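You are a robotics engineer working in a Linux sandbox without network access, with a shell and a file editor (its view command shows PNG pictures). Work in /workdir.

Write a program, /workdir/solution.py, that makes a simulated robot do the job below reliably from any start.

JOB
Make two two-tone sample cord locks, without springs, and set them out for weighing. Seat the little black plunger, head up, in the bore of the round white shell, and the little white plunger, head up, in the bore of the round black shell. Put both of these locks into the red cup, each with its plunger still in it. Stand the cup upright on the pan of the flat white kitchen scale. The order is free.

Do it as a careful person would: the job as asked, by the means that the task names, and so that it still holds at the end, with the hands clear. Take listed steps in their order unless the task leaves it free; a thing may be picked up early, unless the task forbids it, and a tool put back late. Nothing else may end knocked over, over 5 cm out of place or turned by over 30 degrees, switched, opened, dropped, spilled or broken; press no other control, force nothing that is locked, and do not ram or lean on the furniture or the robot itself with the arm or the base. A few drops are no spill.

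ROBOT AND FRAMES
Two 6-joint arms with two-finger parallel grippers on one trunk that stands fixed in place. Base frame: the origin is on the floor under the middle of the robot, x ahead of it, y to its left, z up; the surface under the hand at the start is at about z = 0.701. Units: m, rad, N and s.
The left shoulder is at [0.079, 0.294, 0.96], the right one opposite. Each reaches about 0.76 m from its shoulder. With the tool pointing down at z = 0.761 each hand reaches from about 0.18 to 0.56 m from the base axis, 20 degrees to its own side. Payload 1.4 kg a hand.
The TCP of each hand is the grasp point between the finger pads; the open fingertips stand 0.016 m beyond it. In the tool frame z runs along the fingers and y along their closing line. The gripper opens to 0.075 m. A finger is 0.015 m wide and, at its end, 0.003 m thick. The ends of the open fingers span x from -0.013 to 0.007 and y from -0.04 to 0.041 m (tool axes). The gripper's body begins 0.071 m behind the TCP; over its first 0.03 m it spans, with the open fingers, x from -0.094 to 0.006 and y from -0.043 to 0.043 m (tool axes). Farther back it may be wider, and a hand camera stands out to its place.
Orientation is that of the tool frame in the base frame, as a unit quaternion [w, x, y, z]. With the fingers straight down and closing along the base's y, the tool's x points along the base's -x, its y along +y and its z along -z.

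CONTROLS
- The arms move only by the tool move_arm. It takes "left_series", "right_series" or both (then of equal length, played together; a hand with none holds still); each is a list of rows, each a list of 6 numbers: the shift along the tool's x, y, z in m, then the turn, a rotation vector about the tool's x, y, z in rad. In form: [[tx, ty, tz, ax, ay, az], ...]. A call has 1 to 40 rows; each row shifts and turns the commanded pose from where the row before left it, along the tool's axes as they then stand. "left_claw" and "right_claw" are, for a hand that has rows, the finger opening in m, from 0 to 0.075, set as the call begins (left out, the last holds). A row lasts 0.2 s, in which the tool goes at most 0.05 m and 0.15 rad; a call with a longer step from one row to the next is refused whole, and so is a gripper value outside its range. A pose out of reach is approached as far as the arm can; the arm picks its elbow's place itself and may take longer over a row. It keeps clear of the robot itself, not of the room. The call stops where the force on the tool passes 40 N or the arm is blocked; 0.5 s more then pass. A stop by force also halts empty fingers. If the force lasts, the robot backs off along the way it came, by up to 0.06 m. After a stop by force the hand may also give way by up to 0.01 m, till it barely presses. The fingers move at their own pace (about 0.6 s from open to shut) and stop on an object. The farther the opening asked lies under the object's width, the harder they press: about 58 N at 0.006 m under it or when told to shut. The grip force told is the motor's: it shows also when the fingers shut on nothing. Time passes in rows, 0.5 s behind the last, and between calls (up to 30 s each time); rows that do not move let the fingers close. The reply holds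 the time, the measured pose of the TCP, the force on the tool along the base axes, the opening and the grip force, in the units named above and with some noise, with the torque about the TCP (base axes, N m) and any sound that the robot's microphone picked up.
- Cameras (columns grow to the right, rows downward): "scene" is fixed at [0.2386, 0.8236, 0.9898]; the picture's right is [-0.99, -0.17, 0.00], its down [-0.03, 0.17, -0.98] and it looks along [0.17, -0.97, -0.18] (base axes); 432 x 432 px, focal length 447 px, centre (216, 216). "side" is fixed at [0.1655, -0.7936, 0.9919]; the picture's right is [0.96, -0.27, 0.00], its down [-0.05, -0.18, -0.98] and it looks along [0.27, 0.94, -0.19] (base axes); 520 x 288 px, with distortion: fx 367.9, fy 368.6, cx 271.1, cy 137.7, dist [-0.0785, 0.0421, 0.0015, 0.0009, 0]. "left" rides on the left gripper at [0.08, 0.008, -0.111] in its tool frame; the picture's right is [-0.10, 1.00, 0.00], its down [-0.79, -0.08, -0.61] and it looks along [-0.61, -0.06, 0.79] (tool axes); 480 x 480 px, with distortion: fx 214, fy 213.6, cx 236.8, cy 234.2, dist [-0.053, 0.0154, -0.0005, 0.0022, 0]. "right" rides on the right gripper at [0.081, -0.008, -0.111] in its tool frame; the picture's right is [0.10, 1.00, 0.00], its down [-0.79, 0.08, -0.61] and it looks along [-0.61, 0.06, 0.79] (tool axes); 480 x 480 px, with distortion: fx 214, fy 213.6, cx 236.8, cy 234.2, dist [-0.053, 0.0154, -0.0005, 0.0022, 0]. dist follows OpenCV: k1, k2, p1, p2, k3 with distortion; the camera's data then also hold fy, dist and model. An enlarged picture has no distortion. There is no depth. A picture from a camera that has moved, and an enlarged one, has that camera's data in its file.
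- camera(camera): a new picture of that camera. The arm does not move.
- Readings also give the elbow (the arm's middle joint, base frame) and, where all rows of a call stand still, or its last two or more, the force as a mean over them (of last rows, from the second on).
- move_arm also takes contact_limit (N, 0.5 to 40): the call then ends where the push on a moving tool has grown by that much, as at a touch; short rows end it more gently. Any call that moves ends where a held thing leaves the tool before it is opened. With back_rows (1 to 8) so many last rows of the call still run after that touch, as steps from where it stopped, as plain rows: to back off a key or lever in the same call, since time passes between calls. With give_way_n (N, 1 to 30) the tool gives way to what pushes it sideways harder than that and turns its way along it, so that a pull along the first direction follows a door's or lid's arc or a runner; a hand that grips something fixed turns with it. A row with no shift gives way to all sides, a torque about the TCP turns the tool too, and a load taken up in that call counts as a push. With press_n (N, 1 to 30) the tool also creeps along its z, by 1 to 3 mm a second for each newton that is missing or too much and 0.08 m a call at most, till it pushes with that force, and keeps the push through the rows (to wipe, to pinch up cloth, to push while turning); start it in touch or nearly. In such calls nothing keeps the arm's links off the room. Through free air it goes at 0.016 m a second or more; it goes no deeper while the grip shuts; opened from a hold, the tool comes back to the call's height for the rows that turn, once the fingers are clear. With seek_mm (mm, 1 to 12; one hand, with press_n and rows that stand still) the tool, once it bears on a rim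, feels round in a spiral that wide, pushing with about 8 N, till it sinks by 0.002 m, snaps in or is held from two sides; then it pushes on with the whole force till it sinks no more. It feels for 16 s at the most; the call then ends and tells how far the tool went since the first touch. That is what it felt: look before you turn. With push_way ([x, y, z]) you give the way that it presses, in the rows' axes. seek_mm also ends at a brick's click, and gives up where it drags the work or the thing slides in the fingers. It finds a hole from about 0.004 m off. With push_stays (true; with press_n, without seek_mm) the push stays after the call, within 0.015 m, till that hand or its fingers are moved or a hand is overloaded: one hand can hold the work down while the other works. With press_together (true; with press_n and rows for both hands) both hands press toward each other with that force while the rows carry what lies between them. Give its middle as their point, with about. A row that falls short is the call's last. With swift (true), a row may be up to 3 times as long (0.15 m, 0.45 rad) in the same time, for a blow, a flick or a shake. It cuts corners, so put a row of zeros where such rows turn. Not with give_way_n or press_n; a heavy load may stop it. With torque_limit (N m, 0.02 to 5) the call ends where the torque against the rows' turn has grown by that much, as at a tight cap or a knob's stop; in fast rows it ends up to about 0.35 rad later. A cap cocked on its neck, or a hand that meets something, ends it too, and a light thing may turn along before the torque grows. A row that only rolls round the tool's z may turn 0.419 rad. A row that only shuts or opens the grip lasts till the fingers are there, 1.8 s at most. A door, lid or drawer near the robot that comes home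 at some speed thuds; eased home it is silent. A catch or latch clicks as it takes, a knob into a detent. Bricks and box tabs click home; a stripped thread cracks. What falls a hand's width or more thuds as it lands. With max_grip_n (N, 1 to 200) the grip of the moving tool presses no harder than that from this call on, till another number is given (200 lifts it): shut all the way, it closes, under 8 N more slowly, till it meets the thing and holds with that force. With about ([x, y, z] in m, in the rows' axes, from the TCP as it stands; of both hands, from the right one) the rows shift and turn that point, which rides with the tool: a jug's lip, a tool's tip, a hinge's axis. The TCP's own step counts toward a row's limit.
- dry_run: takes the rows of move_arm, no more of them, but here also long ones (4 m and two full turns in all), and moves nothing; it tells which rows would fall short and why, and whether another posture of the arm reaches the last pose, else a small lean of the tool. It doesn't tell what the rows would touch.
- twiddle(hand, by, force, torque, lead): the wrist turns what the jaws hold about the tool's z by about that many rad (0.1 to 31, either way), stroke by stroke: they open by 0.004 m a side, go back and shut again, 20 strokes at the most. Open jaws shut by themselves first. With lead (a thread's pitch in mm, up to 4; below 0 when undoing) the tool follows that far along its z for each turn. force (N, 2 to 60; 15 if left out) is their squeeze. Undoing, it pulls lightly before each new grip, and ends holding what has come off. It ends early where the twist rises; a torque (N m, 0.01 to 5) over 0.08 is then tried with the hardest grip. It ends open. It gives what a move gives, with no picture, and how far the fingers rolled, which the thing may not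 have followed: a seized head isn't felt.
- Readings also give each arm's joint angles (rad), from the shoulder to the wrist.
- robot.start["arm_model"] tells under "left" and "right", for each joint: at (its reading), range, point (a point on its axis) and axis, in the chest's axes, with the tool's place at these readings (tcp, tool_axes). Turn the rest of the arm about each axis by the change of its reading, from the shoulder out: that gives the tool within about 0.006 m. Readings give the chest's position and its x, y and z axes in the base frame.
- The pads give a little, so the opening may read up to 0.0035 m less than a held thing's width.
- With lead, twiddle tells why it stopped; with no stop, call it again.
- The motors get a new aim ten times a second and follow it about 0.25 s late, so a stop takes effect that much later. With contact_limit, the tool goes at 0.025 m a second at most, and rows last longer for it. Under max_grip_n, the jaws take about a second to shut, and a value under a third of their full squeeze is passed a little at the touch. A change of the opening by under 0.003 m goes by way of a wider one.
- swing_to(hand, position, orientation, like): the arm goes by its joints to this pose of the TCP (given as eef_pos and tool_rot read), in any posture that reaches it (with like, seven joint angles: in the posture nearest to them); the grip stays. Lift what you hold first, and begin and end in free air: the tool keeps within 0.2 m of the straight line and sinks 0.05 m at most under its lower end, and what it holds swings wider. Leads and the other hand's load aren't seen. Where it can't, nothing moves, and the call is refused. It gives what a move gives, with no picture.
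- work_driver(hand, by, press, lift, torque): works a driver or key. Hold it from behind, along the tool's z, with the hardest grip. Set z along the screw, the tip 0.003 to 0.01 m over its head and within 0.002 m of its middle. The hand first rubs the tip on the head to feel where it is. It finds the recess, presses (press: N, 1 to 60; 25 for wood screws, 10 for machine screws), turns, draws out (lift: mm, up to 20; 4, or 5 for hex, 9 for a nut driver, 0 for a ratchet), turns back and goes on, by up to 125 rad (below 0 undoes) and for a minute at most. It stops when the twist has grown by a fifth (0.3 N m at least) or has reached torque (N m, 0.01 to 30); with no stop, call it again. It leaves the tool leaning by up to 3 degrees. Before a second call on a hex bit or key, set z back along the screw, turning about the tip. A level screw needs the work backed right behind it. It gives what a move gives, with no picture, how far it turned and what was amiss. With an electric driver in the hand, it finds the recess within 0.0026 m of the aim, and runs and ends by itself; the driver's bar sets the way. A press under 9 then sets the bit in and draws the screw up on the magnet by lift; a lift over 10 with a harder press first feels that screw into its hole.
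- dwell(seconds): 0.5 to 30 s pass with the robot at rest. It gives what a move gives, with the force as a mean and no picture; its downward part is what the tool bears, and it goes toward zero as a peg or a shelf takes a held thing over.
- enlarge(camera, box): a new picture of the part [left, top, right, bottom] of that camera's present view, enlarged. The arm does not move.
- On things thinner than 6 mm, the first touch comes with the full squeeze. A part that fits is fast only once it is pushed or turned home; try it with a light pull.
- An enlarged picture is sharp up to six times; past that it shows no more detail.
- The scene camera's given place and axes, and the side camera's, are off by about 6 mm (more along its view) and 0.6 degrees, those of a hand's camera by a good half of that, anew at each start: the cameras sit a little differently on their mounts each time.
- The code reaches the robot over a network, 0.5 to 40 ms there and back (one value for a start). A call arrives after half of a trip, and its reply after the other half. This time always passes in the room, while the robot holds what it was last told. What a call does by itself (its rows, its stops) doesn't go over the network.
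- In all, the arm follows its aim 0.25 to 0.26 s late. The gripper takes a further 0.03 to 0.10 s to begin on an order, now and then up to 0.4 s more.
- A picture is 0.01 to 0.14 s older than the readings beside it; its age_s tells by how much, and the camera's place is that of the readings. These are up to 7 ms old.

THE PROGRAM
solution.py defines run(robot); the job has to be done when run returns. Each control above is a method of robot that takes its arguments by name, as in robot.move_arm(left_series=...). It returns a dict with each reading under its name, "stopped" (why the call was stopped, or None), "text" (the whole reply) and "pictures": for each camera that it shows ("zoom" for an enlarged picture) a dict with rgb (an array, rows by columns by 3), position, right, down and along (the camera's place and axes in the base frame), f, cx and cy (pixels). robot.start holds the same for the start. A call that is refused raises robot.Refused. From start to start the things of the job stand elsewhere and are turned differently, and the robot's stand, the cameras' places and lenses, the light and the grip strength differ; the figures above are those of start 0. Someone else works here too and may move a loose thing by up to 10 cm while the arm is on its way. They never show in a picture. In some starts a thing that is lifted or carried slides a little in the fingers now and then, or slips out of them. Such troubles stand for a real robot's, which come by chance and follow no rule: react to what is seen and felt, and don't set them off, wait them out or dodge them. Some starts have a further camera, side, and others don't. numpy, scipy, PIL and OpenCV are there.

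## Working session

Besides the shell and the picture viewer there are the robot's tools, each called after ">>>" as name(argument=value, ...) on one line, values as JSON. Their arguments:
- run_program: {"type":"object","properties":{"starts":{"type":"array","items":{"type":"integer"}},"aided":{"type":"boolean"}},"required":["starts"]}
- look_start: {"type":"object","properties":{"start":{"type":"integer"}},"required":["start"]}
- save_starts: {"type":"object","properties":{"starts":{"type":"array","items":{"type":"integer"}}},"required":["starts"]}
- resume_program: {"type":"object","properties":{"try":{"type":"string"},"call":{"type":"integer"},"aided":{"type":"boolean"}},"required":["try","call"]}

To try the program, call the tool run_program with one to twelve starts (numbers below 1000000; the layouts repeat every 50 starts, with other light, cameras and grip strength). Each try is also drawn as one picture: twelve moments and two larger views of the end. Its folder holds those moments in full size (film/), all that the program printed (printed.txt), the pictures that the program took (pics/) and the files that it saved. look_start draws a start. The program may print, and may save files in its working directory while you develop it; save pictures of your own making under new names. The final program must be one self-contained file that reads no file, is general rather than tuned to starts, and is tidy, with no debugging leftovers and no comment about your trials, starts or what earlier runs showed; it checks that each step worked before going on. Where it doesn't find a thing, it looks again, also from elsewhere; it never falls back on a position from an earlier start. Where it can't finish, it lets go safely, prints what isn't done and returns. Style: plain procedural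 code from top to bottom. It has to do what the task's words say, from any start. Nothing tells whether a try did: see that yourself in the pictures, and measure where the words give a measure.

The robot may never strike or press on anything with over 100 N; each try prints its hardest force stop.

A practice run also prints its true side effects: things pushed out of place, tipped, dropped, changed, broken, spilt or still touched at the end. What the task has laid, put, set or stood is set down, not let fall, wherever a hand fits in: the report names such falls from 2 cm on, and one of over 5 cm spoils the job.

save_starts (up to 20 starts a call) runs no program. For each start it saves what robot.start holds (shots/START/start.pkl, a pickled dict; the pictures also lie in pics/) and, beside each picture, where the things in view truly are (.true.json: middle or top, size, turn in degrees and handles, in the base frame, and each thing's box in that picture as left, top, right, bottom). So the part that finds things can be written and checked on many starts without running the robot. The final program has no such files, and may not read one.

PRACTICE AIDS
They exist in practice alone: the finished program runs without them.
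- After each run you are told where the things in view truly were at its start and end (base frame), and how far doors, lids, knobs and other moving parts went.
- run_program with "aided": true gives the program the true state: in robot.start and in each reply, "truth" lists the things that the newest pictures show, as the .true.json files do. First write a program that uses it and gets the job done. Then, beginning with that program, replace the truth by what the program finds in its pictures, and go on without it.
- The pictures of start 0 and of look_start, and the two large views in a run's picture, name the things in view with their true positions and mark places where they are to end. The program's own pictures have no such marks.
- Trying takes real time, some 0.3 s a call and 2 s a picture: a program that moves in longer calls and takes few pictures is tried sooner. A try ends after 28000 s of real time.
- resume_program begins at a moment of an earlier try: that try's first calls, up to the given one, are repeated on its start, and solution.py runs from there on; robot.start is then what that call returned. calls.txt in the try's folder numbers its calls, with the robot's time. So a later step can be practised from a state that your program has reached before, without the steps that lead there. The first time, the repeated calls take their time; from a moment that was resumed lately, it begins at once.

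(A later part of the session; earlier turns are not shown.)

```bash
cd /workdir; cat dev/src/30_fit.py dev/src/40_look.py
```

```text
# ---------------------------------------------------------------- fitting parts in enlarged pictures
# Places and directions in this section are in the camera's own frame.

BALL = 0.0095  # a shell is a ball of this radius,
BALL_BELOW, BALL_ABOVE = 0.0082, 0.0076  # cut off so far below and above its middle,
BORE = 0.0054  # with a bore of this radius
HOLE, HOLE_AT = 0.0033, 0.0011  # its cord hole's radius, and its height over the middle
PEG, PEG_HEIGHT = 0.00477, 0.0152  # a plunger's radius and height,
HEAD, SKIRT_AT, HEAD_AT = 0.00492, 0.0026, 0.0141  # its head's radius, and the heights of its two widest edges


def camera_axes(picture):
    axes = np.column_stack([picture["right"], picture["down"], picture["along"]])
    u, _, vt = np.linalg.svd(axes)
    return u @ vt


def pixels(picture, points):
    return points[..., :2] / points[..., 2:] * picture["f"] + [picture["cx"], picture["cy"]]


def ray(picture, pixel):
    return np.array([(pixel[0] - picture["cx"]) / picture["f"], (pixel[1] - picture["cy"]) / picture["f"], 1.0])


def edge_channels(picture):
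    """Brightness and warmth of colour, scaled so that their edges count alike."""
    if "channels" not in picture:
        red, green, blue = np.moveaxis(picture["rgb"].astype(np.float32), -1, 0)
        grey = 0.3 * red + 0.5 * green + 0.2 * blue
        warmth = 3.0 * (0.5 * (red + green) - blue * np.median((red + green + 1) / (2 * blue + 1)))
        picture["channels"] = np.dstack([cv2.GaussianBlur(grey, (0, 0), 0.8), cv2.GaussianBlur(warmth, (0, 0), 1.3)])
    return picture["channels"]


def ring(middle, axis, radius, angles, toward):
    """Points and tangents of a circle; angle 0 lies on the side of the direction toward."""
    first = unit(toward - axis * (toward @ axis))
    second = np.cross(axis, first)
    cos, sin = np.cos(angles)[:, None], np.sin(angles)[:, None]
    return middle + radius * (cos * first + sin * second), cos * second - sin * first


def shell_outline(middle, axis, bore=False):
    """The curves that a shell shows: its limb and, if asked, the edge of its bore."""
    view, distance = unit(middle), np.linalg.norm(middle)
    limb_middle = middle - view * BALL ** 2 / distance
    limb_radius = BALL * np.sqrt(1 - (BALL / distance) ** 2)
    circle = np.linspace(0, 2 * np.pi, 150, endpoint=False)
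    curves = [ring(limb_middle, view, limb_radius, circle, np.array([0.0, 1.0, 0.0]))]
    if bore:
        curves.append(ring(middle + BALL_ABOVE * axis, axis, BORE, circle[::2], -view))
    return curves


def plunger_outline(middle, axis):
    """The curves that a plunger shows: the near edge of its skirt, its sides and the far edge of its head."""
    foot = middle - PEG_HEIGHT / 2 * axis
    if foot @ axis > 0:
        skirt_way = foot
    else:
        skirt_way = -foot
    limit = np.arccos(min(0.9, 1.3 * PEG / np.linalg.norm(np.cross(foot, axis))))
    curves = [ring(foot + SKIRT_AT * axis, axis, PEG, np.linspace(-limit, limit, 40), skirt_way),
              ring(foot + HEAD_AT * axis, axis, HEAD, np.linspace(limit, 2 * np.pi - limit, 50), skirt_way)]
    heights = np.linspace(SKIRT_AT, HEAD_AT - 0.002, 12)[:, None]
    for flank in ring(foot, axis, PEG, np.array([-limit, limit]), -foot)[0]:
        curves.append((flank + heights * axis, np.tile(axis, (len(heights), 1))))
    return curves


def leaned(axis, angles):
    """An axis turned by two small angles."""
    first = unit(np.cross(axis, [1.0, 0.0, 0.0]))
    return unit(axis + angles[0] * first + angles[1] * np.cross(axis, first))


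def outline_in_picture(picture, curves):
    points, tangents = (np.vstack(part) for part in zip(*curves))
    at = pixels(picture, points)
    along = pixels(picture, points + 1e-4 * tangents) - at
    along /= np.linalg.norm(along, axis=1, keepdims=True) + 1e-12
    return at, along[:, ::-1] * [1, -1]


def edge_offsets(channels, at, normals, reach):
    """How far along each normal the nearest clear edge lies, and how strong it is."""
    steps = np.arange(-reach - 1, reach + 1.01, 0.5)
    profile = 0
    for slide in (-2.0, -1.0, 0.0, 1.0, 2.0):
        spots = (at + slide * normals[:, ::-1] * [1, -1])[:, None] + steps[:, None] * normals[:, None]
        spots = spots.astype(np.float32)
        profile = profile + cv2.remap(channels, spots[..., 0], spots[..., 1], cv2.INTER_CUBIC, borderMode=cv2.BORDER_REPLICATE) / 5
    slope = np.linalg.norm(profile[:, 2:] - profile[:, :-2], axis=2)
    slope *= ((profile[:, 1:-1, 0] + 5) / (profile[..., 0].mean(axis=1, keepdims=True) + 5)) ** 2.5  # dark things look shrunk
    steps = steps[1:-1]
    peaks = (slope[:, 1:-1] >= slope[:, :-2]) & (slope[:, 1:-1] > slope[:, 2:])
    score = peaks * np.sqrt(slope[:, 1:-1]) * np.exp(-0.5 * (steps[1:-1] / (0.8 * reach)) ** 2)
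    best, rows = score.argmax(axis=1) + 1, np.arange(len(at))
    before, top, after = slope[rows, best - 1], slope[rows, best], slope[rows, best + 1]
    offsets = steps[best] + 0.25 * np.clip((after - before) / np.maximum(2 * top - before - after, 1e-6), -1, 1)
    return offsets, np.where(score.max(axis=1) > 0, top, 0.0)


def in_sight(picture, at):
    """Which of these pixels lie in the picture and aren't hidden."""
    across, down = np.clip(np.round(at).astype(int), 0, 479).T
    return np.all((at > 3) & (at < 476), axis=1) & picture["open"][down, across]


def fit_outline(picture, outline, start, spread, reaches=(6, 4, 3, 2, 2)):
    """Moves an outline's parameters onto the edges. Returns them and how well it fits, from 0 to 1."""
    values, spread = np.array(start, float), np.array(spread, float)
    for reach in reaches:
        at, normals = outline_in_picture(picture, outline(values))
        offsets, strength = edge_offsets(edge_channels(picture), at, normals, reach)
        seen = in_sight(picture, at)
        trust = seen * np.clip((strength - 1.0) / 4.0, 0, 1)
        slopes = np.column_stack([((outline_in_picture(picture, outline(values + step))[0] - at) * normals).sum(axis=1) / step.sum()
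                                  for step in np.diag(spread * 1e-3)])
        change = np.zeros(len(values))
        for width in np.geomspace(reach, 0.25 * reach, 6):
            miss = offsets - slopes @ change
            weight = trust / (1 + (miss / width) ** 2) ** 2
            normal = slopes.T @ (weight[:, None] * slopes) + np.diag(0.5 / spread ** 2)
            change = np.linalg.solve(normal, slopes.T @ (weight * offsets) + 0.5 * (start - values) / spread ** 2)
        values = values + change
    share = (trust * (np.abs(miss) < 0.8)).sum() / max(seen.sum(), 0.3 * len(seen))
    return values, (share + agreement(picture, outline(values))) / 2


def edge_field(dx, dy, seen, clear, blur):
    """Edges as doubled directions; those that are stronger than clear count little more for it."""
    scale = seen / ((dx ** 2 + dy ** 2).sum(axis=2) + clear ** 2)
    return [cv2.GaussianBlur(np.float32(part.sum(axis=2) * scale), (0, 0), blur) for part in (dx ** 2 - dy ** 2, 2 * dx * dy)]


def doubled(normals):
    return normals[..., 0] ** 2 - normals[..., 1] ** 2, 2 * normals[..., 0] * normals[..., 1]


def picture_field(picture):
    if "field" not in picture:
        dy, dx = np.gradient(cv2.GaussianBlur(edge_channels(picture), (0, 0), 1.2), axis=(0, 1))
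        picture["field"] = np.dstack(edge_field(dx, dy, picture["open"], 2.0, 1.3))
    return picture["field"]


def agreement(picture, curves):
    """How well the picture's edges run along an outline, from 0 to 1."""
    at, normals = outline_in_picture(picture, curves)
    seen = in_sight(picture, at)
    across, down = np.round(at[seen]).astype(int).T
    return (picture_field(picture)[down, across] * np.column_stack(doubled(normals[seen]))).sum() / max(seen.sum(), 0.3 * len(seen))


def best_shifts(picture, curves, reach, count):
    """The shifts in the picture, up to reach, at which an outline lies best on edges."""
    at, normals = outline_in_picture(picture, curves)
    field = picture_field(picture)
    total = np.zeros((2 * reach + 1, 2 * reach + 1), np.float32)
    for (u, v), (nx, ny) in list(zip(np.round(at).astype(int), normals))[::2]:
        left, top = max(u - reach, 0), max(v - reach, 0)
        patch = field[top:max(v + reach + 1, 0), left:max(u + reach + 1, 0)] @ np.float32([nx * nx - ny * ny, 2 * nx * ny])
        total[top - v + reach:, left - u + reach:][:patch.shape[0], :patch.shape[1]] += patch
    shifts = []
    for _ in range(count):
        v, u = np.unravel_index(total.argmax(), total.shape)
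        shifts.append(np.array([u - reach, v - reach], float))
        total[max(v - 6, 0):v + 7, max(u - 6, 0):u + 7] = -np.inf
    return shifts


def find_outline(picture, shape, guess, reach, sizes=(1.0, 0.955, 1.045, 0.91, 1.09)):
    """Finds a shape, a function of its place, within reach (m) of a guess. Returns the place and the share that fits."""
    best = (guess, 0.0)
    spread = [0.01, 0.01, 0.01 if len(sizes) > 1 else 0.0001]
    for size in sizes:
        place = guess * size
        for shift in best_shifts(picture, shape(place), int(reach * picture["f"] / place[2]), 2):
            start = ray(picture, pixels(picture, place) + shift) * place[2]
            best = max(best, fit_outline(picture, shape, start, spread), key=lambda found: found[1])
        if best[1] > 0.75:
            break
    return best


# ---------------------------------------------------------------- looking with a hand's camera

FINGER = np.array([[0.006, 0.0, TIP], [0.006, 0.003, TIP], [-0.006, 0.0, TIP], [-0.006, 0.003, TIP],
                   [0.007, 0.0, -0.01], [0.007, 0.007, -0.01], [-0.027, 0.0, -0.01], [-0.027, 0.007, -0.01],
                   [0.007, 0.0, -0.044], [0.007, 0.02, -0.044], [-0.07, 0.0, -0.044], [-0.07, 0.02, -0.044]])


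def mount_camera(arm, picture):
    """Notes the lens of the hand's camera and how it sits on the tool."""
    place, axes = pose(arm)
    arm["lens"] = picture
    arm["eye"] = axes.T @ (picture["position"] - place)
    arm["eye_axes"] = axes.T @ camera_axes(picture)


def camera_pose(arm, q=None):
    place, axes, _ = forward(arm, arm["q"] if q is None else q)
    return place + axes @ arm["eye"], axes @ arm["eye_axes"]


def tool_to_camera(arm, points):
    return (points - arm["eye"]) @ arm["eye_axes"]


def lens_matrix(picture):
    return np.array([[picture["f"], 0, picture["cx"]], [0, picture.get("fy", picture["f"]), picture["cy"]], [0, 0, 1]])


def lens_pixels(picture, points):
    """Where points in the camera's frame show in a whole picture."""
    flat = np.asarray(points, float).reshape(-1, 1, 3)
    return cv2.projectPoints(flat, np.zeros(3), np.zeros(3), lens_matrix(picture), picture.get("dist"))[0][:, 0]


def enlarged(job, arm, box):
    picture = order(job, "enlarge", camera=arm["hand"], box=box)["pictures"]["zoom"]
    picture["q"], (picture["eye"], picture["axes"]) = arm["q"], camera_pose(arm)
    picture["open"] = ~finger_cover(arm, picture)
    return picture


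def close_up(job, arm, point, size=80):
    """An enlarged picture round a point in the camera's frame."""
    left, top = np.clip(np.round(lens_pixels(arm["lens"], point)[0] - size / 2), 0, 480 - size)
    return enlarged(job, arm, [int(left), int(top), int(left) + size, int(top) + size])


def wide_view(job, arm):
    picture = hide_held(arm, enlarged(job, arm, [0, 0, 480, 480]))
    picture["open"][295:] = False  # the gripper's body
    picture["open"] = ndimage.binary_erosion(picture["open"], iterations=3 if arm["measured"] else 9)
    return picture


def in_camera(picture, place):
    return (place - picture["eye"]) @ picture["axes"]


def in_room(picture, point):
    return picture["eye"] + picture["axes"] @ point


def hull_mask(picture, at, margin=4):
    mask = np.zeros(picture["rgb"].shape[:2], np.uint8)
    cv2.fillConvexPoly(mask, cv2.convexHull(np.round(at).astype(np.int32)), 1)
    return cv2.dilate(mask, np.ones((2 * margin + 1,) * 2, np.uint8)) > 0


def hide_held(arm, picture):
    """Marks what lies behind a held part as hidden."""
    if arm["held"] and arm["held"]["name"] in PARTS:
        shape = plunger_outline if arm["held"]["name"][0] == "plunger" else shell_outline
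        curves = shape(tool_to_camera(arm, arm["held"]["middle"]), arm["held"]["axis"] @ arm["eye_axes"])
        picture["open"] &= ~hull_mask(picture, outline_in_picture(picture, curves)[0])
    return picture


def finger_cover(arm, picture):
    """The pixels that lie behind the fingers."""
    corners = FINGER + [0, arm["opening"] / 2, 0]
    return np.any([hull_mask(picture, pixels(picture, tool_to_camera(arm, corners * [1, side, 1]))) for side in (-1, 1)], axis=0)


def find_fingertips(arm, picture):
    """How far the fingertips' front corners are from where they should be, in the camera's frame, or None."""
    expected = tool_to_camera(arm, np.array([[0.006, side * (arm["opening"] / 2 + 0.0016), TIP] for side in (-1, 1)]))
    across = unit(np.diff(pixels(picture, expected), axis=0)[0])
    down = np.array([-across[1], across[0]])
    grey = cv2.GaussianBlur(picture["rgb"].astype(np.float32).mean(axis=2), (0, 0), 0.8)
    rays = []
    for corner in pixels(picture, expected):
        rows, columns = np.mgrid[:grey.shape[0], :grey.shape[1]]
        along = (columns - corner[0]) * down[0] + (rows - corner[1]) * down[1]
        aside = (columns - corner[0]) * across[0] + (rows - corner[1]) * across[1]
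        window = (np.abs(aside) < 85) & (along > -90) & (along < 130)
        dark, bright = np.percentile(grey[window], [5, 70])
        labels, count = ndimage.label(window & (grey < (dark + bright) / 2))
        if count == 0 or bright < 1.8 * dark:
            return None
        finger = labels == 1 + np.argmax(ndimage.sum(along > 110, labels, np.arange(1, count + 1)))
        end = np.sort(along[finger])[min(25, finger.sum() - 1)]
        stub = finger & (along > end + 4) & (along < end + 14)
        if abs(end) > 80 or not 180 < stub.sum() < 420:
            return None
        rays.append(ray(picture, corner + end * down + aside[stub].mean() * across))
    scale = np.linalg.norm(expected[1] - expected[0]) / np.linalg.norm(rays[1] - rays[0])
    middle = (rays[0] + rays[1]) / 2 * scale
    return middle - expected.mean(axis=0)
```

```bash
cd /workdir; cat dev/src/50_scene.py dev/src/55_measure.py
```

```text
# ---------------------------------------------------------------- finding things in wide pictures

CELL = 0.002
CORNER = np.array([0.1, -0.5])
GRID = CORNER + CELL * np.stack(np.mgrid[:400, :500], axis=-1)


def top_view(picture, height):
    """A wide picture's colours (as logarithms) on a level plane, and which cells it shows."""
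    local = in_camera(picture, np.dstack([GRID, np.full(GRID.shape[:2], TABLE + height)]))
    local[..., 2] = np.maximum(local[..., 2], 1e-3)
    across, down = np.moveaxis(pixels(picture, local).astype(np.float32), -1, 0)
    rgb = cv2.GaussianBlur(picture["rgb"].astype(np.float32), (0, 0), 0.5)
    colour = cv2.remap(rgb, across, down, cv2.INTER_LINEAR, borderMode=cv2.BORDER_REPLICATE)
    seen = cv2.remap(picture["open"].astype(np.uint8), across, down, cv2.INTER_NEAREST) > 0
    return cv2.GaussianBlur(np.log(colour + 4), (0, 0), 0.6), seen


def shades(colour):
    """Brightness, warmth and redness."""
    red, green, blue = np.moveaxis(colour, -1, 0)
    return (red + green + blue) / 3, (red + green) / 2 - blue, red - green


def disc(radius):
    size = 2 * int(round(radius / CELL)) + 1
    return cv2.getStructuringElement(cv2.MORPH_ELLIPSE, (size, size))


def mean_within(values, radius):
    return cv2.filter2D(values.astype(np.float32), -1, disc(radius) / np.float32(disc(radius).sum()))


def greyish(colour, seen):
    """The cells that are light and grey, as the mat is."""
    light, warmth, redness = shades(colour)
    grey = seen & (np.abs(warmth) < 0.35) & (np.abs(redness) < 0.25)
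    return grey & (light > np.percentile(light[grey], 90) - 0.8) if grey.any() else grey


def bare_mat(picture):
    """The cells that show smooth, light grey ground."""
    colour, seen = top_view(picture, 0.0)
    return greyish(colour, seen) & (np.hypot(*np.gradient(cv2.GaussianBlur(shades(colour)[0], (0, 0), 0.8))) < 0.035)


def small_blobs(picture, tone, height=0.008):
    """Small black or white things on grey ground, as (clearness, place), the clearest first."""
    colour, seen = top_view(picture, height)
    light, warmth, redness = shades(colour)
    grey = ndimage.binary_erosion(greyish(colour, seen))
    if not grey.any():
        return []
    if tone == "black":
        usable = ndimage.binary_erosion(seen & (np.abs(warmth) < 0.45) & (np.abs(redness) < 0.3))
        level = -cv2.GaussianBlur(light, (0, 0), 0.8) / 0.55
    else:
        plain = seen & (np.abs(warmth - np.median(warmth[grey])) < 0.25) & (np.abs(redness - np.median(redness[grey])) < 0.2)
        usable = ndimage.binary_erosion(plain, iterations=2) & (cv2.morphologyEx(np.uint8(grey), cv2.MORPH_CLOSE, disc(0.01)) > 0)
        weight = usable * np.exp(light)
        level = cv2.GaussianBlur(warmth * weight, (0, 0), 1.2) / (cv2.GaussianBlur(weight, (0, 0), 1.2) + 1e-6) / 0.02
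    peaks = usable & (level == cv2.dilate(np.where(usable, level, -np.inf).astype(np.float32), disc(0.004)))
    angles = np.linspace(0, 2 * np.pi, 24, endpoint=False)
    around = np.round(11 * np.column_stack([np.cos(angles), np.sin(angles)])).astype(int)
    blobs = []
    for cell in np.argwhere(peaks[12:-12, 12:-12]) + 12:
        spots = tuple((cell + around).T)
        ground = level[spots][grey[spots] & usable[spots]]
        rise = level[tuple(cell)] - np.percentile(ground, 85) if len(ground) >= 8 else 0.0
        if rise > 1:
            near = np.s_[cell[0] - 10:cell[0] + 11, cell[1] - 10:cell[1] + 11]
            labels, _ = ndimage.label((level[near] > level[tuple(cell)] - 0.5 * rise) & usable[near])
            blob = labels == labels[10, 10]
            if 5 < blob.sum() < 170:
                blobs.append((min(rise, 3) * (len(ground) / seen[spots].sum()) ** 1.3, np.r_[GRID[near][blob].mean(axis=0), TABLE + height]))
    blobs.sort(key=lambda blob: -blob[0])
    return [blob for index, blob in enumerate(blobs) if all(np.linalg.norm(blob[1] - other[1]) > 0.012 for other in blobs[:index])]


def best_cell(score):
    cell = np.unravel_index(score.argmax(), score.shape)
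    return float(score[cell]), GRID[cell]


def spot_bowl(picture):
    """How clearly the steel bowl's rim shows, and its middle."""
    colour, seen = top_view(picture, BOWL_HEIGHT)
    _, warmth, redness = shades(colour)
    likely = (mean_within(seen & (redness < -0.4), 0.09) < 0.01) & (mean_within(seen & (warmth > 0.4), 0.07) > 0.05)
    offsets = CELL * np.stack(np.mgrid[-60:61, -60:61], axis=-1)
    distance = np.linalg.norm(offsets, axis=2) + 1e-9
    field, found = edge_field(*np.gradient(colour, axis=(0, 1)), seen, 0.04, 1.0), []
    for radius in BOWL * np.arange(0.88, 1.1, 0.025):
        rim = np.exp(-0.5 * ((distance - radius) / CELL) ** 2)
        kernels = [np.float32(part * rim / rim.sum()) for part in doubled(offsets / distance[..., None])]
        score = sum(cv2.filter2D(part, -1, kernel, borderType=cv2.BORDER_CONSTANT) for part, kernel in zip(field, kernels))
        found.append(best_cell(score * likely) + (radius,))
    return max(found, key=lambda match: match[0])


def spot_box(picture):
    """Places on which the blue box stands."""
    inside = True
    for height in (0.0, BOX_HEIGHT):
        colour, seen = top_view(picture, height)
        _, warmth, redness = shades(colour)
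        blue = cv2.morphologyEx(np.uint8(seen & (redness < -0.5) & (warmth < -0.3)), cv2.MORPH_OPEN, disc(0.004)) > 0
        labels, count = ndimage.label(ndimage.binary_dilation(blue, iterations=15))
        hull = np.zeros(blue.shape, np.uint8)
        if count:
            largest = 1 + np.argmax(ndimage.sum(blue, labels, np.arange(1, count + 1)))
            cv2.fillConvexPoly(hull, cv2.convexHull(np.int32(np.argwhere(blue & (labels == largest))[:, ::-1])), 1)
        inside = inside & (hull > 0)
    return GRID[::5, ::5][inside[::5, ::5]]


def spot_cups(picture):
    """The middles of red things of the cup's size that stand on the mat, the likeliest first."""
    colour, seen = top_view(picture, CUP_HEIGHT)
    _, warmth, redness = shades(colour)
    red = ndimage.binary_fill_holes(seen & (redness > 0.45) & (redness > 0.9 * warmth))
    grey = greyish(colour, seen)
    labels, count = ndimage.label(red)
    depth = ndimage.distance_transform_edt(red) * CELL
    cups = []
    for label in range(1, count + 1):
        blob = labels == label
        radius, middle = best_cell(depth * blob)
        if 0.5 * CUP < radius < 1.3 * CUP and blob.sum() * CELL ** 2 < 9 * CUP ** 2:
            around = ndimage.binary_dilation(blob, iterations=10) & ~blob & seen
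            cups.append((grey[around].mean() - abs(radius / CUP - 1), np.r_[middle, TABLE + CUP_HEIGHT]))
    return sorted((cup for cup in cups if cup[0] > 0), key=lambda cup: -cup[0])


def rectangle(length, width, count):
    """Points and normals along the straight sides of a rectangle round the origin."""
    points, normals = [], []
    for normal in np.array([[1, 0], [0, 1], [-1, 0], [0, -1]]):
        side = normal[::-1] * np.linspace(-0.42, 0.42, count)[:, None] + normal / 2
        points.append(side * [length, width])
        normals.append(np.tile(normal, (count, 1)))
    return np.vstack(points), np.vstack(normals)


def spot_scale(picture):
    """How clearly the scale shows, its middle, and the heading from its display to its pan.

    Each black spot is tried as the tare button, with the scale's edges and its grey display round it."""
    colour, seen = top_view(picture, SCALE_HEIGHT)
    field, light = edge_field(*np.gradient(colour, axis=(0, 1)), seen, 0.04, 1.5), shades(colour)[0]
    body, display = rectangle(SCALE_LENGTH, SCALE_WIDTH, 24), rectangle(0.024, 0.06, 10)
    points = np.vstack([body[0] - BUTTON, display[0] - [0, BUTTON[1]]])
    normals = np.vstack([body[1], display[1]])
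    frames = np.array([display[0] + gap * display[1] - [0, BUTTON[1]] for gap in (-0.005, 0.006)])
    sizes = np.array([[along, across] for along in (0.92, 0.96, 1.0, 1.04, 1.08) for across in (0.94, 1.0, 1.06)])
    best = (0.0, None, 0.0)
    for _, button in small_blobs(picture, "black", SCALE_HEIGHT)[:12]:
        for yaw in np.arange(-np.pi, np.pi, 0.035):
            flat = turn([0, 0, yaw])[:2, :2]
            at = lambda values, spots: ndimage.map_coordinates(values, np.moveaxis((button[:2] + spots @ flat.T - CORNER) / CELL, -1, 0), order=0)
            inside, outside = at(light, frames)
            if np.mean((outside - inside > 0.08) & (outside - inside < 0.8)) > 0.5:
                edges = sum(at(part, points * sizes[:, None]) * weights for part, weights in zip(field, doubled(normals @ flat.T)))
                best = max(best, (edges.mean(axis=1).max(), button - np.r_[flat @ BUTTON, 0], yaw), key=lambda match: match[0])
    return best


# ---------------------------------------------------------------- measuring things from near by

def samples(picture, at):
    """Brightness at those of these pixels that are in sight."""
    at = at[in_sight(picture, at)]
    return ndimage.map_coordinates(edge_channels(picture)[..., 0], at.T[::-1], order=1) if len(at) else np.zeros(1)


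def tone_of(picture, part):
    """Whether a part is black or white, against the ground round it."""
    middle, axis = in_camera(picture, part["place"]), part["up"] @ picture["axes"]
    ground = np.median(samples(picture, pixels(picture, ring(middle, unit(middle), 0.016, np.arange(0, 6.28, 0.1), axis)[0])))
    radius, reach = (0.8 * BALL, 2.2) if part["kind"] == "shell" else (0.003, np.pi)
    own = np.percentile(samples(picture, pixels(picture, ring(middle, unit(middle), radius, np.linspace(-reach, reach, 40), -axis)[0])), 65)
    part["ratio"] = own / ground  # DBG
    return "black" if own < 0.5 * ground else "white"


def measure_shell(picture, guess, reach, bare):
    """A shell near a guess: its middle and, of a bare one, its axis."""
    axis = UP @ picture["axes"]
    middle, share = find_outline(picture, lambda place: shell_outline(place, axis), in_camera(picture, guess), reach)
    if share < 0.55:
        trace("no shell %.2f" % share, picture, shell_outline(middle, axis))
        return None
    if bare:
        outline = lambda v: shell_outline(v[:3], leaned(axis, v[3:]), True)
        values, share = fit_outline(picture, outline, np.r_[middle, 0, 0], [0.01] * 3 + [0.07] * 2)
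        middle, axis = values[:3], leaned(axis, values[3:])
    trace("shell %.2f" % share, picture, shell_outline(middle, axis, bare))
    return {"kind": "shell", "place": in_room(picture, middle), "up": picture["axes"] @ axis, "share": share}


def measure_plunger(picture, guess, reach):
    """A plunger near a guess: its middle and its axis."""
    axis = UP @ picture["axes"]
    middle, _ = find_outline(picture, lambda place: plunger_outline(place, axis), in_camera(picture, guess), reach)
    outline = lambda v: plunger_outline(v[:3], leaned(axis, v[3:]))
    values, share = fit_outline(picture, outline, np.r_[middle, 0, 0], [0.01] * 3 + [0.07] * 2)
    trace("plunger %.2f" % share, picture, outline(values))
    if share < 0.6:
        return None
    return {"kind": "plunger", "place": in_room(picture, values[:3]), "up": picture["axes"] @ leaned(axis, values[3:]), "share": share}


CLEAR = 0.002  # by how much edge the heading of a cord hole has to beat the next best


def hole_lines(kind):
    """The lines round one end of a part's cord hole, which runs along x, and how far each may face away and still show."""
    if kind == "shell":
        y, z = HOLE * np.cos(np.linspace(0, 2 * np.pi, 48)), HOLE_AT + HOLE * np.sin(np.linspace(0, 2 * np.pi, 48))
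        return [(np.column_stack([np.sqrt(BALL ** 2 - y ** 2 - z ** 2), y, z]), 0.15)]
    arch, jamb = np.linspace(0, np.pi, 24), np.linspace(-0.0026, 0.0018, 10, endpoint=False)
    y, z = 0.0031 * np.r_[np.ones(10), np.cos(arch), -np.ones(10)], np.r_[jamb, 0.0018 + 0.0038 * np.sin(arch), jamb[::-1]]
    barb = np.array([[0.0044, 0.0015, -0.0044], [0.0059, 0.0015, -0.0044], [0.0059, -0.0015, -0.0044], [0.0044, -0.0015, -0.0044]])
    return [(np.column_stack([np.sqrt(PEG ** 2 - y ** 2), y, z]), 0.0), (np.linspace(barb[:-1], barb[1:], 8, axis=1).reshape(-1, 3), 0.3)]


def edge_support(picture, line, shown):
    """Along how many pixels of a line's shown points an edge runs, less a share of those where none does."""
    at = pixels(picture, line)
    steps = np.gradient(at, axis=0)
    seen = shown & in_sight(picture, at)
    across, down = np.round(at[seen]).astype(int).T
    lengths = np.linalg.norm(steps[seen], axis=1)
    normals = steps[seen][:, ::-1] * [1, -1] / lengths[:, None]
    return ((picture_field(picture)[down, across] * np.column_stack(doubled(normals))).sum(axis=1) - 0.37) @ lengths


def measure_hole(picture, kind, middle, axis):
    """How clearly a part's cord hole shows, and its heading."""
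    limb, yaws, scores = shell_outline(middle, axis)[0][0], np.radians(np.arange(0, 360, 3)), []
    for yaw in yaws:
        across = unit(np.cross(axis, heading(yaw) @ picture["axes"]))
        frame, score = np.array([np.cross(across, axis), across, axis]), 0.0
        for line, slack in hole_lines(kind):
            outward = line * [1, 1, kind == "shell"]
            score += edge_support(picture, middle + line @ frame, outward @ frame @ unit(middle) < slack * np.linalg.norm(outward, axis=1))
        if kind == "shell":  # the hole cuts a piece out of the limb
            x, y, z = frame @ (limb - middle).T
            score -= edge_support(picture, limb, (x > 0) & (np.hypot(y, z - HOLE_AT) < HOLE))
        scores.append(score * middle[2] / picture["f"])
    scores = np.reshape(scores, (2, -1)).sum(axis=0)
    yaw = yaws[scores.argmax()]
    return scores.max() - scores[np.abs(half_wrap(yaws[:len(scores)] - yaw)) > 0.3].max(), yaw


def colourless(picture, middle):
    """Whether the thing at this place is black, grey or white."""
    at = pixels(picture, ring(middle, unit(middle), 0.003, np.arange(0, 6.28, 0.2), UP)[0])
    across, down = np.clip(np.round(at).astype(int), 0, 479).T
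    _, warmth, redness = np.median(shades(np.log(picture["rgb"][down, across] + 8.0)), axis=1)
    return abs(warmth) < 0.27 and abs(redness) < 0.2


def look_at(job, arm, place):
    eye, axes = camera_pose(arm)
    return hide_held(arm, close_up(job, arm, (place - eye) @ axes))


def examine(job, arm, place):
    """Takes a close look at a blob, and tells which part it is."""
    picture = look_at(job, arm, place)
    part = measure_shell(picture, place, 0.007, False) or measure_plunger(picture, place, 0.005)
    if part is None or abs(part["place"][2] - place[2]) > 0.025 or not colourless(picture, in_camera(picture, part["place"])):
        return None
    near = np.linalg.norm(part["place"] - picture["eye"]) < 0.28
    return part | {"tone": tone_of(picture, part), "near": arm["hand"] if near else None, "clearness": 0.0, "hole": 0.0}


def look_again(job, arm, part, reach=0.006):
    """Measures a part anew where it was just seen, and the heading of its cord hole where that shows."""
    picture = look_at(job, arm, part["place"])
    if part["kind"] == "shell":
        found = measure_shell(picture, part["place"], reach, job["stages"][part["tone"]] == "apart")
    else:
        found = measure_plunger(picture, part["place"], reach)
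    if found is None:
        return False
    clearness, hole = measure_hole(picture, part["kind"], in_camera(picture, found["place"]), found["up"] @ picture["axes"])
    log(job, "    hole", part["kind"], round(1000 * clearness, 1), round(57.3 * hole), "rel", round(57.3 * half_wrap(hole - stance(arm)[3])))
    if clearness > min(CLEAR, part["clearness"]):
        found.update(clearness=clearness, hole=hole)
    part.update(found)
    return True


def measure_held(job, arm):
    """Measures anew where a held part sits between the fingers and, of a plunger, how it leans."""
    held = arm["held"]
    picture = close_up(job, arm, tool_to_camera(arm, held["middle"]))
    shape = plunger_outline if held["name"][0] == "plunger" else shell_outline
    axis = lambda lean: turn([0, lean, 0]) @ held["axis"]
    outline = lambda v: shape(tool_to_camera(arm, v[:3]), axis(v[3]) @ arm["eye_axes"])
    guess, fits = tool_to_camera(arm, held["middle"]), []
    for shift in [np.zeros(2)] + best_shifts(picture, outline(np.r_[held["middle"], 0.0]), 40, 3):
        start = arm["eye"] + arm["eye_axes"] @ ray(picture, pixels(picture, guess) + shift) * guess[2]
        fits.append(fit_outline(picture, outline, np.r_[start, 0.0], [0.001, 0.001, 0.001, 0.07], (5, 4, 3, 2, 2)))
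    values, share = max(fits, key=lambda fit: fit[1] - 20 * np.linalg.norm(fit[0][:3] - held["middle"]))
    trace("held %.2f" % share, picture, outline(values))
    log(job, "  held", held["middle"] * 1000, values * [1000, 1000, 1000, 57], share)
    if share < 0.55:
        return False
    held.update(middle=values[:3], axis=axis(values[3]) if abs(values[3]) > 0.09 else held["axis"])
    return True


def measure_cup(job, arm, guess):
    """The middle of the cup's rim and its axis, or None."""
    eye, axes = camera_pose(arm)
    middle, axis = (guess - eye) @ axes, UP @ axes
    size = int(np.clip(3.2 * CUP * arm["lens"]["f"] * np.linalg.norm(middle) / middle[2] ** 2, 80, 400))
    picture = hide_held(arm, close_up(job, arm, middle, size))
    rim = lambda place, axis: [ring(place, axis, CUP, np.linspace(0, 2 * np.pi, 200, endpoint=False), -place)]
    middle, _ = find_outline(picture, lambda place: rim(place, axis), middle, 0.012, (1.0, 0.96, 1.04, 0.92, 1.08))
    outline = lambda v: rim(v[:3], leaned(axis, v[3:]))
    values, share = fit_outline(picture, outline, np.r_[middle, 0, 0], [0.01] * 3 + [0.05] * 2, (14, 10, 6, 4, 3, 2))
    trace("cup %.2f" % share, picture, outline(values))
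    return {"place": in_room(picture, values[:3]), "up": axes @ leaned(axis, values[3:]), "share": share} if share > 0.58 else None


def locks_in_cup(picture, middle):
    """The locks that show round a point over the cup's floor, by their shells' tones, and their places from that point.

    An upright lock shows by its head against its shell, one on its side by its shell against the floor."""
    spots = 0.0005 * np.mgrid[-56:57, -56:57, :1].reshape(3, -1).T
    spots = spots[np.linalg.norm(spots, axis=1) < 0.028]
    green = np.log(cv2.GaussianBlur(picture["rgb"][..., 1].astype(np.float32), (0, 0), 1.5) + 5)
    ways = np.array([heading(angle) for angle in np.arange(16) * np.pi / 8])
    at = lambda radius: pixels(picture, in_camera(picture, middle + spots[:, None] + radius * ways))
    head, shell, floor = (ndimage.map_coordinates(green, at(radius).T[::-1], order=1, mode="nearest") for radius in (0.0036, 0.0066, 0.0108))
    locks = {}
    for tone, contrast, least in (("black", head - shell, 0.5), ("white", shell - head, 0.2), ("black", floor - shell, 0.45), ("white", shell - floor, 0.2)):
        score = np.percentile(contrast, 25, axis=0)
        for other in locks.values():
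            score[np.linalg.norm(spots - other, axis=1) < 0.0135] = 0
        log(JOB[0], "  in cup", tone, float(score.max()), spots[score.argmax()] * 1000)
        if score.max() > least:
            locks.setdefault(tone, spots[score.argmax()])
    return locks
```

```bash
cd /workdir; cat dev/src/60_plan.py dev/src/65_search.py
```

```text
# ---------------------------------------------------------------- choosing stances and ways

# The hand as balls (x, y, z, radius) in the tool's frame; a finger's y counts from its pad.
FINGER_BALLS = np.array([[0.0, 0.002, 0.01, 0.007], [-0.008, 0.003, -0.008, 0.014], [-0.005, 0.01, -0.03, 0.013],
                         [-0.035, 0.008, -0.033, 0.015], [-0.004, 0.018, -0.048, 0.013], [-0.04, 0.018, -0.05, 0.013],
                         [-0.08, 0.018, -0.052, 0.013]])
BODY_BALLS = np.array([[-0.008, 0.03, -0.08, 0.015], [-0.045, 0.03, -0.08, 0.015], [-0.08, 0.03, -0.08, 0.015],
                       [-0.03, 0.0, -0.135, 0.048], [0.05, 0.0, -0.13, 0.012], [0.094, 0.004, -0.127, 0.016]])
SIGHT_BALLS = np.array([[0.025, 0.0, -0.025, 0.008], [0.043, 0.0, -0.055, 0.008], [0.055, 0.0, -0.072, 0.006]])  # the camera's view of the tips
OPENING = 0.03
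HOVER, HIGH = 0.04, 0.09  # heights from which the hand looks at a thing; the second clears all that stands on the table
BEAM_FRONT, BEAM_TOP = 0.158, 0.868  # the robot's own cross beam


def hand_balls(opening):
    half = np.vstack([FINGER_BALLS + [0, opening / 2, 0, 0], BODY_BALLS])
    return np.vstack([half, half * [1, -1, 1, 1]])


def held_balls(held):
    if held is None:
        return np.zeros((0, 4))
    if held["name"] != "cup":
        return np.array([[*held["middle"], BALL]])
    rings = [ring(held["middle"] - depth * held["axis"], held["axis"], radius, np.arange(0, 6.2, 0.52), held["middle"])[0]
             for depth, radius in ((0.008, CUP - 0.008), (0.032, CUP - 0.011), (CUP_HEIGHT - 0.008, CUP - 0.014))]
    return np.column_stack([np.vstack(rings), np.full(36, 0.008)])


def obstacles(job, *skip):
    """What stands on the table, as upright cylinders (x, y, radius, height), but for the named things."""
    things = [job["bowls"], job["box"]]
    things += [[[*part["place"][:2], 0.011, 0.02]] for name, part in job["parts"].items() if name not in skip]
    if job["cup"] is not None and "cup" not in skip:
        things.append([[*job["cup"]["place"][:2], CUP + 0.002, CUP_HEIGHT]])
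    if job["scale"] is not None and "scale" not in skip:
        for along in np.linspace(-0.07, 0.07, 4):
            things += [[[*(job["scale"]["middle"] + turn([0, 0, job["scale"]["yaw"]]) @ [along, across, 0])[:2], 0.045, SCALE_HEIGHT + 0.002]]
                       for across in (-0.045, 0.0, 0.045)]
    return np.vstack(things)


def clearance(place, axes, balls, things):
    """How far the hand is from the things and the table, and how far from the robot's beam."""
    middles, radii = place + balls[:, :3] @ axes.T, balls[:, 3]
    aside = np.linalg.norm(middles[:, None, :2] - things[:, :2], axis=2) - things[:, 2]
    above = middles[:, 2:] - TABLE - things[:, 3]
    gaps = np.hypot(np.maximum(aside, 0), np.maximum(above, 0)) + np.minimum(np.maximum(aside, above), 0) - radii[:, None]
    table = (middles[:, 2] - TABLE - radii)[balls[:, 2] < -0.04].min()
    beam = np.hypot(np.maximum(middles[:, 0] - BEAM_FRONT, 0), np.maximum(middles[:, 2] - BEAM_TOP, 0)) - radii
    return min(gaps.min(initial=1.0), table), beam.min()


def bearing(arm, place):
    away = place - arm["points"][0]
    return np.arctan2(away[1], away[0])


def hovering(target, rise=HOVER):
    """The stance over a target from which the camera sees the target past the fingers."""
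    return shifted(target, rise * UP + (0.026 - 0.4 * rise) * heading(target[3]))


def stance_cost(arm, target, things, rise=HIGH):
    """How awkward a stance is: near other things or the arm's limits, turned far from the arm's plane, or like one that failed."""
    place, axes = stance_pose(target)
    room, beam = clearance(place, axes, hand_balls(OPENING), things)
    if room < 0.004 or beam < 0.003 or clearance(place, axes, SIGHT_BALLS, things)[0] < 0:
        return np.inf
    q = inverse(arm, place, axes, margin=0.08)
    if q is None or inverse(arm, *stance_pose(hovering(target, rise)), q) is None:
        return np.inf
    crowded = 4 * max(0, 1 - room / 0.03) ** 2 + 4 * max(0, 1 - beam / 0.035) ** 2
    strained = 5 * max(0, 1.6 - q[2]) ** 2 + 3 * max(0, q[2] - 2.4) ** 2 + 0.4 * wrap(target[3] - bearing(arm, place)) ** 2
    return crowded + strained + sum(np.exp(-np.sum(((target - failed) / np.repeat([0.04, 0.4], 3)) ** 2)) for failed in arm["failed"])


def cheapest(choices):
    return min(choices, key=lambda choice: choice[0])


def yaws_at(arm, point):
    return bearing(arm, point) + np.arange(-1.8, 1.81, 0.15)


def best_of(arm, targets, things, rise=HIGH):
    """The least awkward of some stances, as (cost, stance)."""
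    return cheapest((stance_cost(arm, target, things, rise), target) for target in targets)


def best_stance(arm, point, tilt, things, extra=lambda yaw: 0.0):
    """The least awkward stance with the fingertips at a point, given an extra cost for each yaw, as (cost, stance)."""
    choices = [(extra(yaw), np.r_[point, yaw, tilt, 0.0]) for yaw in yaws_at(arm, point)]
    return cheapest((cost if cost == np.inf else cost + stance_cost(arm, target, things), target) for cost, target in choices)


def free_spot(job, arms, radius, near, *skip):
    """A place on the bare mat, away from other things, that these arms reach with ease."""
    things, places = obstacles(job, *skip), GRID[::5, ::5].reshape(-1, 2)
    bare = (ndimage.distance_transform_edt(job["bare"]) * CELL)[::5, ::5].ravel() - radius
    gaps = (np.linalg.norm(places[:, None] - things[:, :2], axis=2) - things[:, 2] - 0.6 * things[:, 3]).min(axis=1) - radius
    cost = 4 * np.maximum(0, 1 - bare / 0.025) ** 2 + 4 * np.maximum(0, 1 - gaps / 0.05) ** 2
    cost += (np.maximum(0, 0.33 + 1.5 * radius - places[:, 0]) / 0.05) ** 2 + (np.linalg.norm(places - near[:2], axis=1) / 0.25) ** 2
    for arm in arms:
        cost += ((np.linalg.norm(places - arm["points"][0][:2], axis=1) - 0.35) / 0.1) ** 2
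    return np.r_[places[cost.argmin()], TABLE]


def travel(job, arm, target, *skip):
    """Takes the hand to a stance by the lowest way that is clear; an empty hand goes high, and half open."""
    here, things = stance(arm), obstacles(job, *skip)
    balls = np.vstack([hand_balls(max(arm["opening"], OPENING * (not arm["held"]))), held_balls(arm["held"])])
    needed = np.min([(0.028, 0.02), clearance(*stance_pose(here), balls, things), clearance(*stance_pose(target), balls, things)], axis=0) - 0.003
    lowest = 0.0 if arm["held"] or np.linalg.norm((target - here)[:3]) < 0.08 else 0.1
    for height in np.arange(lowest, 0.21, 0.02):
        ends = [np.r_[end[:2], max(end[2], TABLE + height), end[3:]] for end in (here, target)]
        middle = (ends[0] + ends[1]) / 2
        for via in ([], [np.r_[max(middle[0], 0.35), middle[1:]]]):
            path = glide(arm, [ends[0], *via, ends[1], target])
            if path is not None and all(np.all(clearance(*forward(arm, q)[:2], balls, things) >= needed) for q in path):
                return follow(job, arm, path, claw=OPENING)
    log(job, "NO WAY", here, target)
    return False


def swing(job, arm, target, **options):
    """Lifts the hand and takes it by its joints to a stance high over the table."""
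    here = stance(arm)
    for out in (0.0, 0.04, 0.08):
        lift = glide(arm, [np.r_[here[:2] - out * heading(bearing(arm, here[:3]))[:2], max(here[2], TABLE + 0.17), here[3:]]])
        if lift is not None:
            break
    path = lift or [arm["q"]]
    return follow(job, arm, path + sweep(arm, path[-1], inverse(arm, *stance_pose(target))), **options)


def park(job, arm):
    side = np.sign(arm["points"][0][1])
    if not arm["parked"]:
        arm["parked"] = swing(job, arm, np.array([0.3, 0.4 * side, 0.95, 0.3 * side, 0.0, 0.0]))


def take_turn(job, arm):
    """Gets the other arm out of the way."""
    for other in job["arms"]:
        if other is not arm:
            park(job, other)


# ---------------------------------------------------------------- searching

# Stances from which a hand looks over the table: x, y toward its own side, z, yaw toward its own side, tilt.
OUTLOOKS = [(0.33, 0.14, 0.91, 0.0, 0.0), (0.46, 0.15, 0.91, 0.0, 0.5)]
FURTHER_OUTLOOKS = [(0.4, 0.0, 0.86, -0.5, 0.1), (0.33, 0.22, 0.85, -1.2, 0.1), (0.5, 0.05, 0.88, -0.4, 0.45), (0.42, 0.3, 0.88, 0.2, 0.1)]


def blank_table():
    """What is known of the table before the first look."""
    return {"parts": {}, "cup": None, "scale": None, "bowls": np.zeros((0, 4)), "box": np.zeros((0, 4)), "bare": np.zeros(GRID.shape[:2], bool)}


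def on_other_thing(job, place):
    things = obstacles(job, *job["parts"])
    return np.any(np.linalg.norm(things[:, :2] - place[:2], axis=1) < things[:, 2] - 0.012)


def note_obstacles(job, picture, near=False):
    """Notes the bowl, the box and the bare mat; what a near picture shows of them replaces what was known."""
    job["bare"] |= bare_mat(picture)
    box = [[*place, 0.012, BOX_HEIGHT] for place in spot_box(picture)]
    if near and box:
        cells = tuple(np.round((job["box"][:, :2] - CORNER) / CELL).astype(int).T)
        job["box"] = job["box"][~(top_view(picture, 0.0)[1] & top_view(picture, BOX_HEIGHT)[1])[cells]]
    job["box"] = np.vstack([job["box"]] + box)
    score, middle, _ = spot_bowl(picture)
    if score > 0.4:
        others = job["bowls"][np.linalg.norm(job["bowls"][:, :2] - middle, axis=1) > 0.07 * near]
        job["bowls"] = np.vstack([others, [*middle, BOWL + 0.003, BOWL_HEIGHT]])
    log(job, " bowl ", score, job["bowls"][:, :2].tolist(), len(job["box"]))


def note_scale(job, picture, best=False):
    """Notes the scale if it shows or, with best, if it shows more clearly than before."""
    score, middle, yaw = spot_scale(picture)
    log(job, "  scale", score, middle, yaw)
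    if score > (job["scale"]["score"] if best and job["scale"] else 0.25):
        job["scale"] = {"score": score, "middle": middle, "yaw": yaw}
    return score > 0.25


def note_cup(job, arm, picture):
    for _, guess in spot_cups(picture)[:2]:
        cup = measure_cup(job, arm, guess)
        log(job, "cup", guess * 1000, cup and (cup["place"] * 1000, cup["up"] * 57, round(cup["share"], 2)))
        if cup and abs(cup["place"][2] - guess[2]) < 0.04:
            job["cup"] = cup
            return True
    return False


def note_parts(job, arm, picture, wanted, near=None):
    """Looks for the wanted parts among the blobs of a wide picture, and returns those that it finds."""
    blobs = [(clearness, place) for tone in {tone for _, tone in wanted} for clearness, place in small_blobs(picture, tone)
             if clearness > 0.5 and not on_other_thing(job, place) and np.linalg.norm(place - picture["eye"]) < 0.5]
    if near is not None:
        blobs = [(clearness + 3 * (np.linalg.norm(place - near) < 0.04), place) for clearness, place in blobs if np.linalg.norm(place - near) < 0.16]
    found, tried = {}, []
    for _, place in sorted(blobs, key=lambda blob: -blob[0]):
        if len(tried) >= 5 + len(wanted) or all(name in found for name in wanted):
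            break
        if any(np.linalg.norm(place - other) < 0.008 for other in tried) or any(np.linalg.norm(place - other) < 0.02 for other in job["doubted"]):
            continue
        tried.append(place)
        part = examine(job, arm, place)
        log(job, "  blob", (place * 1000).round(), part and (part["kind"], part["tone"], (part["place"] * 1000).round(), round(float(part["share"]), 2), round(float(part["ratio"]), 2)))
        if part and (part["kind"], part["tone"]) in wanted:
            found.setdefault((part["kind"], part["tone"]), part)
    job["parts"].update(found)
    return found


def look_over(job, arm, outlook):
    side = np.sign(arm["points"][0][1])
    x, y, z, yaw, tilt = outlook
    take_turn(job, arm)
    swing(job, arm, np.array([x, y * side, z, yaw * side, tilt, 0.0]), claw=0.075)
    return wide_view(job, arm)


def sighting_misses(values, arms, sightings, names):
    """How badly the sightings agree with some offsets of the joints and places of the things, in units of their noise."""
    offsets, spots = values[:12].reshape(2, 6), values[12:].reshape(-1, 2)
    misses = [values[:12] / 0.035]
    for index, picture, name, thing in sightings:
        eye, axes = camera_pose(arms[index], picture["q"] + offsets[index])
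        height = CUP_HEIGHT if name == "cup" else STANDS[name[0]]
        miss, view = eye + axes @ thing["place"] - np.r_[spots[names.index(name)], TABLE + height], axes @ unit(thing["place"])
        misses.append((miss - 0.5 * view * (view @ miss)) / 0.003)
        if name == "cup":
            misses.append((axes @ thing["up"])[:2] / 0.017)
    return np.concatenate(misses)


def calibrate(job, sightings):
    """Finds the offsets of the joints with which all that the hands saw stands level on the table, each thing in one place."""
    spots = {name: in_room(picture, thing["place"])[:2] for _, picture, name, thing in sightings}
    values = np.concatenate([np.zeros(12), *spots.values()])
    for loss in ("soft_l1", "cauchy"):
        values = least_squares(sighting_misses, values, loss=loss, f_scale=2.0, x_scale=0.01, args=(job["arms"], sightings, list(spots))).x
    for arm, offset in zip(job["arms"], values[:12].reshape(2, 6)):
        arm.update(offset=offset, q=arm["q"] + offset, aim=arm["aim"] + offset)
    log(job, "CALIBRATED", values[:12] * 57, np.sqrt(np.mean(sighting_misses(values, job["arms"], sightings, list(spots))[12:] ** 2)), len(sightings))


def survey(job):
    """Looks over the whole table with both hands, and corrects their readings by what they see."""
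    views, sightings = [], []
    for index, arm in list(enumerate(job["arms"]))[::-1]:
        for outlook in OUTLOOKS:
            picture = look_over(job, arm, outlook)
            views.append((arm, picture))
            note_obstacles(job, picture)
            note_scale(job, picture, best=True)
            seen = {"cup": job["cup"]} if note_cup(job, arm, picture) else {}
            for name, thing in (seen | note_parts(job, arm, picture, PARTS)).items():
                sightings.append((index, picture, name, thing | {"place": in_camera(picture, thing["place"]), "up": thing["up"] @ picture["axes"]}))
    sightings.sort(key=lambda sighting: sighting[3]["share"])
    calibrate(job, [sighting for sighting in sightings if sighting[3]["share"] > 0.65])
    job.update(blank_table())
    for arm, picture in views:
        picture["eye"], picture["axes"] = camera_pose(arm, picture["q"] + arm["offset"])
        note_obstacles(job, picture)
        note_scale(job, picture, best=True)
    for _, picture, name, thing in sightings:
        thing.update(place=in_room(picture, thing["place"]), up=picture["axes"] @ thing["up"])
        if name == "cup":
            job["cup"] = thing
        elif not on_other_thing(job, thing["place"]):
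            job["parts"][name] = thing


def search(job, name):
    """Looks for a part, the cup or the scale from one outlook after the other."""
    log(job, "SEARCH", name)
    for outlooks in (OUTLOOKS, FURTHER_OUTLOOKS):
        for arm in sorted(job["arms"], key=lambda arm: arm["parked"]):
            for outlook in outlooks:
                picture = look_over(job, arm, outlook)
                if name == "scale" and note_scale(job, picture) or name == "cup" and note_cup(job, arm, picture):
                    return True
                if name in PARTS and note_parts(job, arm, picture, [name]):
                    return True
    return False


def doubt(job, name):
    """Forgets a part, so that the next search looks elsewhere first."""
    job["doubted"].append(job["parts"].pop(name)["place"])


def known(job, name):
    """Whether a thing's place is known, after a search if need be."""
    thing = job["parts"].get(name) if name in PARTS else job[name]
    if thing is not None and "lost" not in thing or search(job, name):
        return True
    doubted, job["doubted"] = job["doubted"], []
    return bool(doubted) and search(job, name)
```

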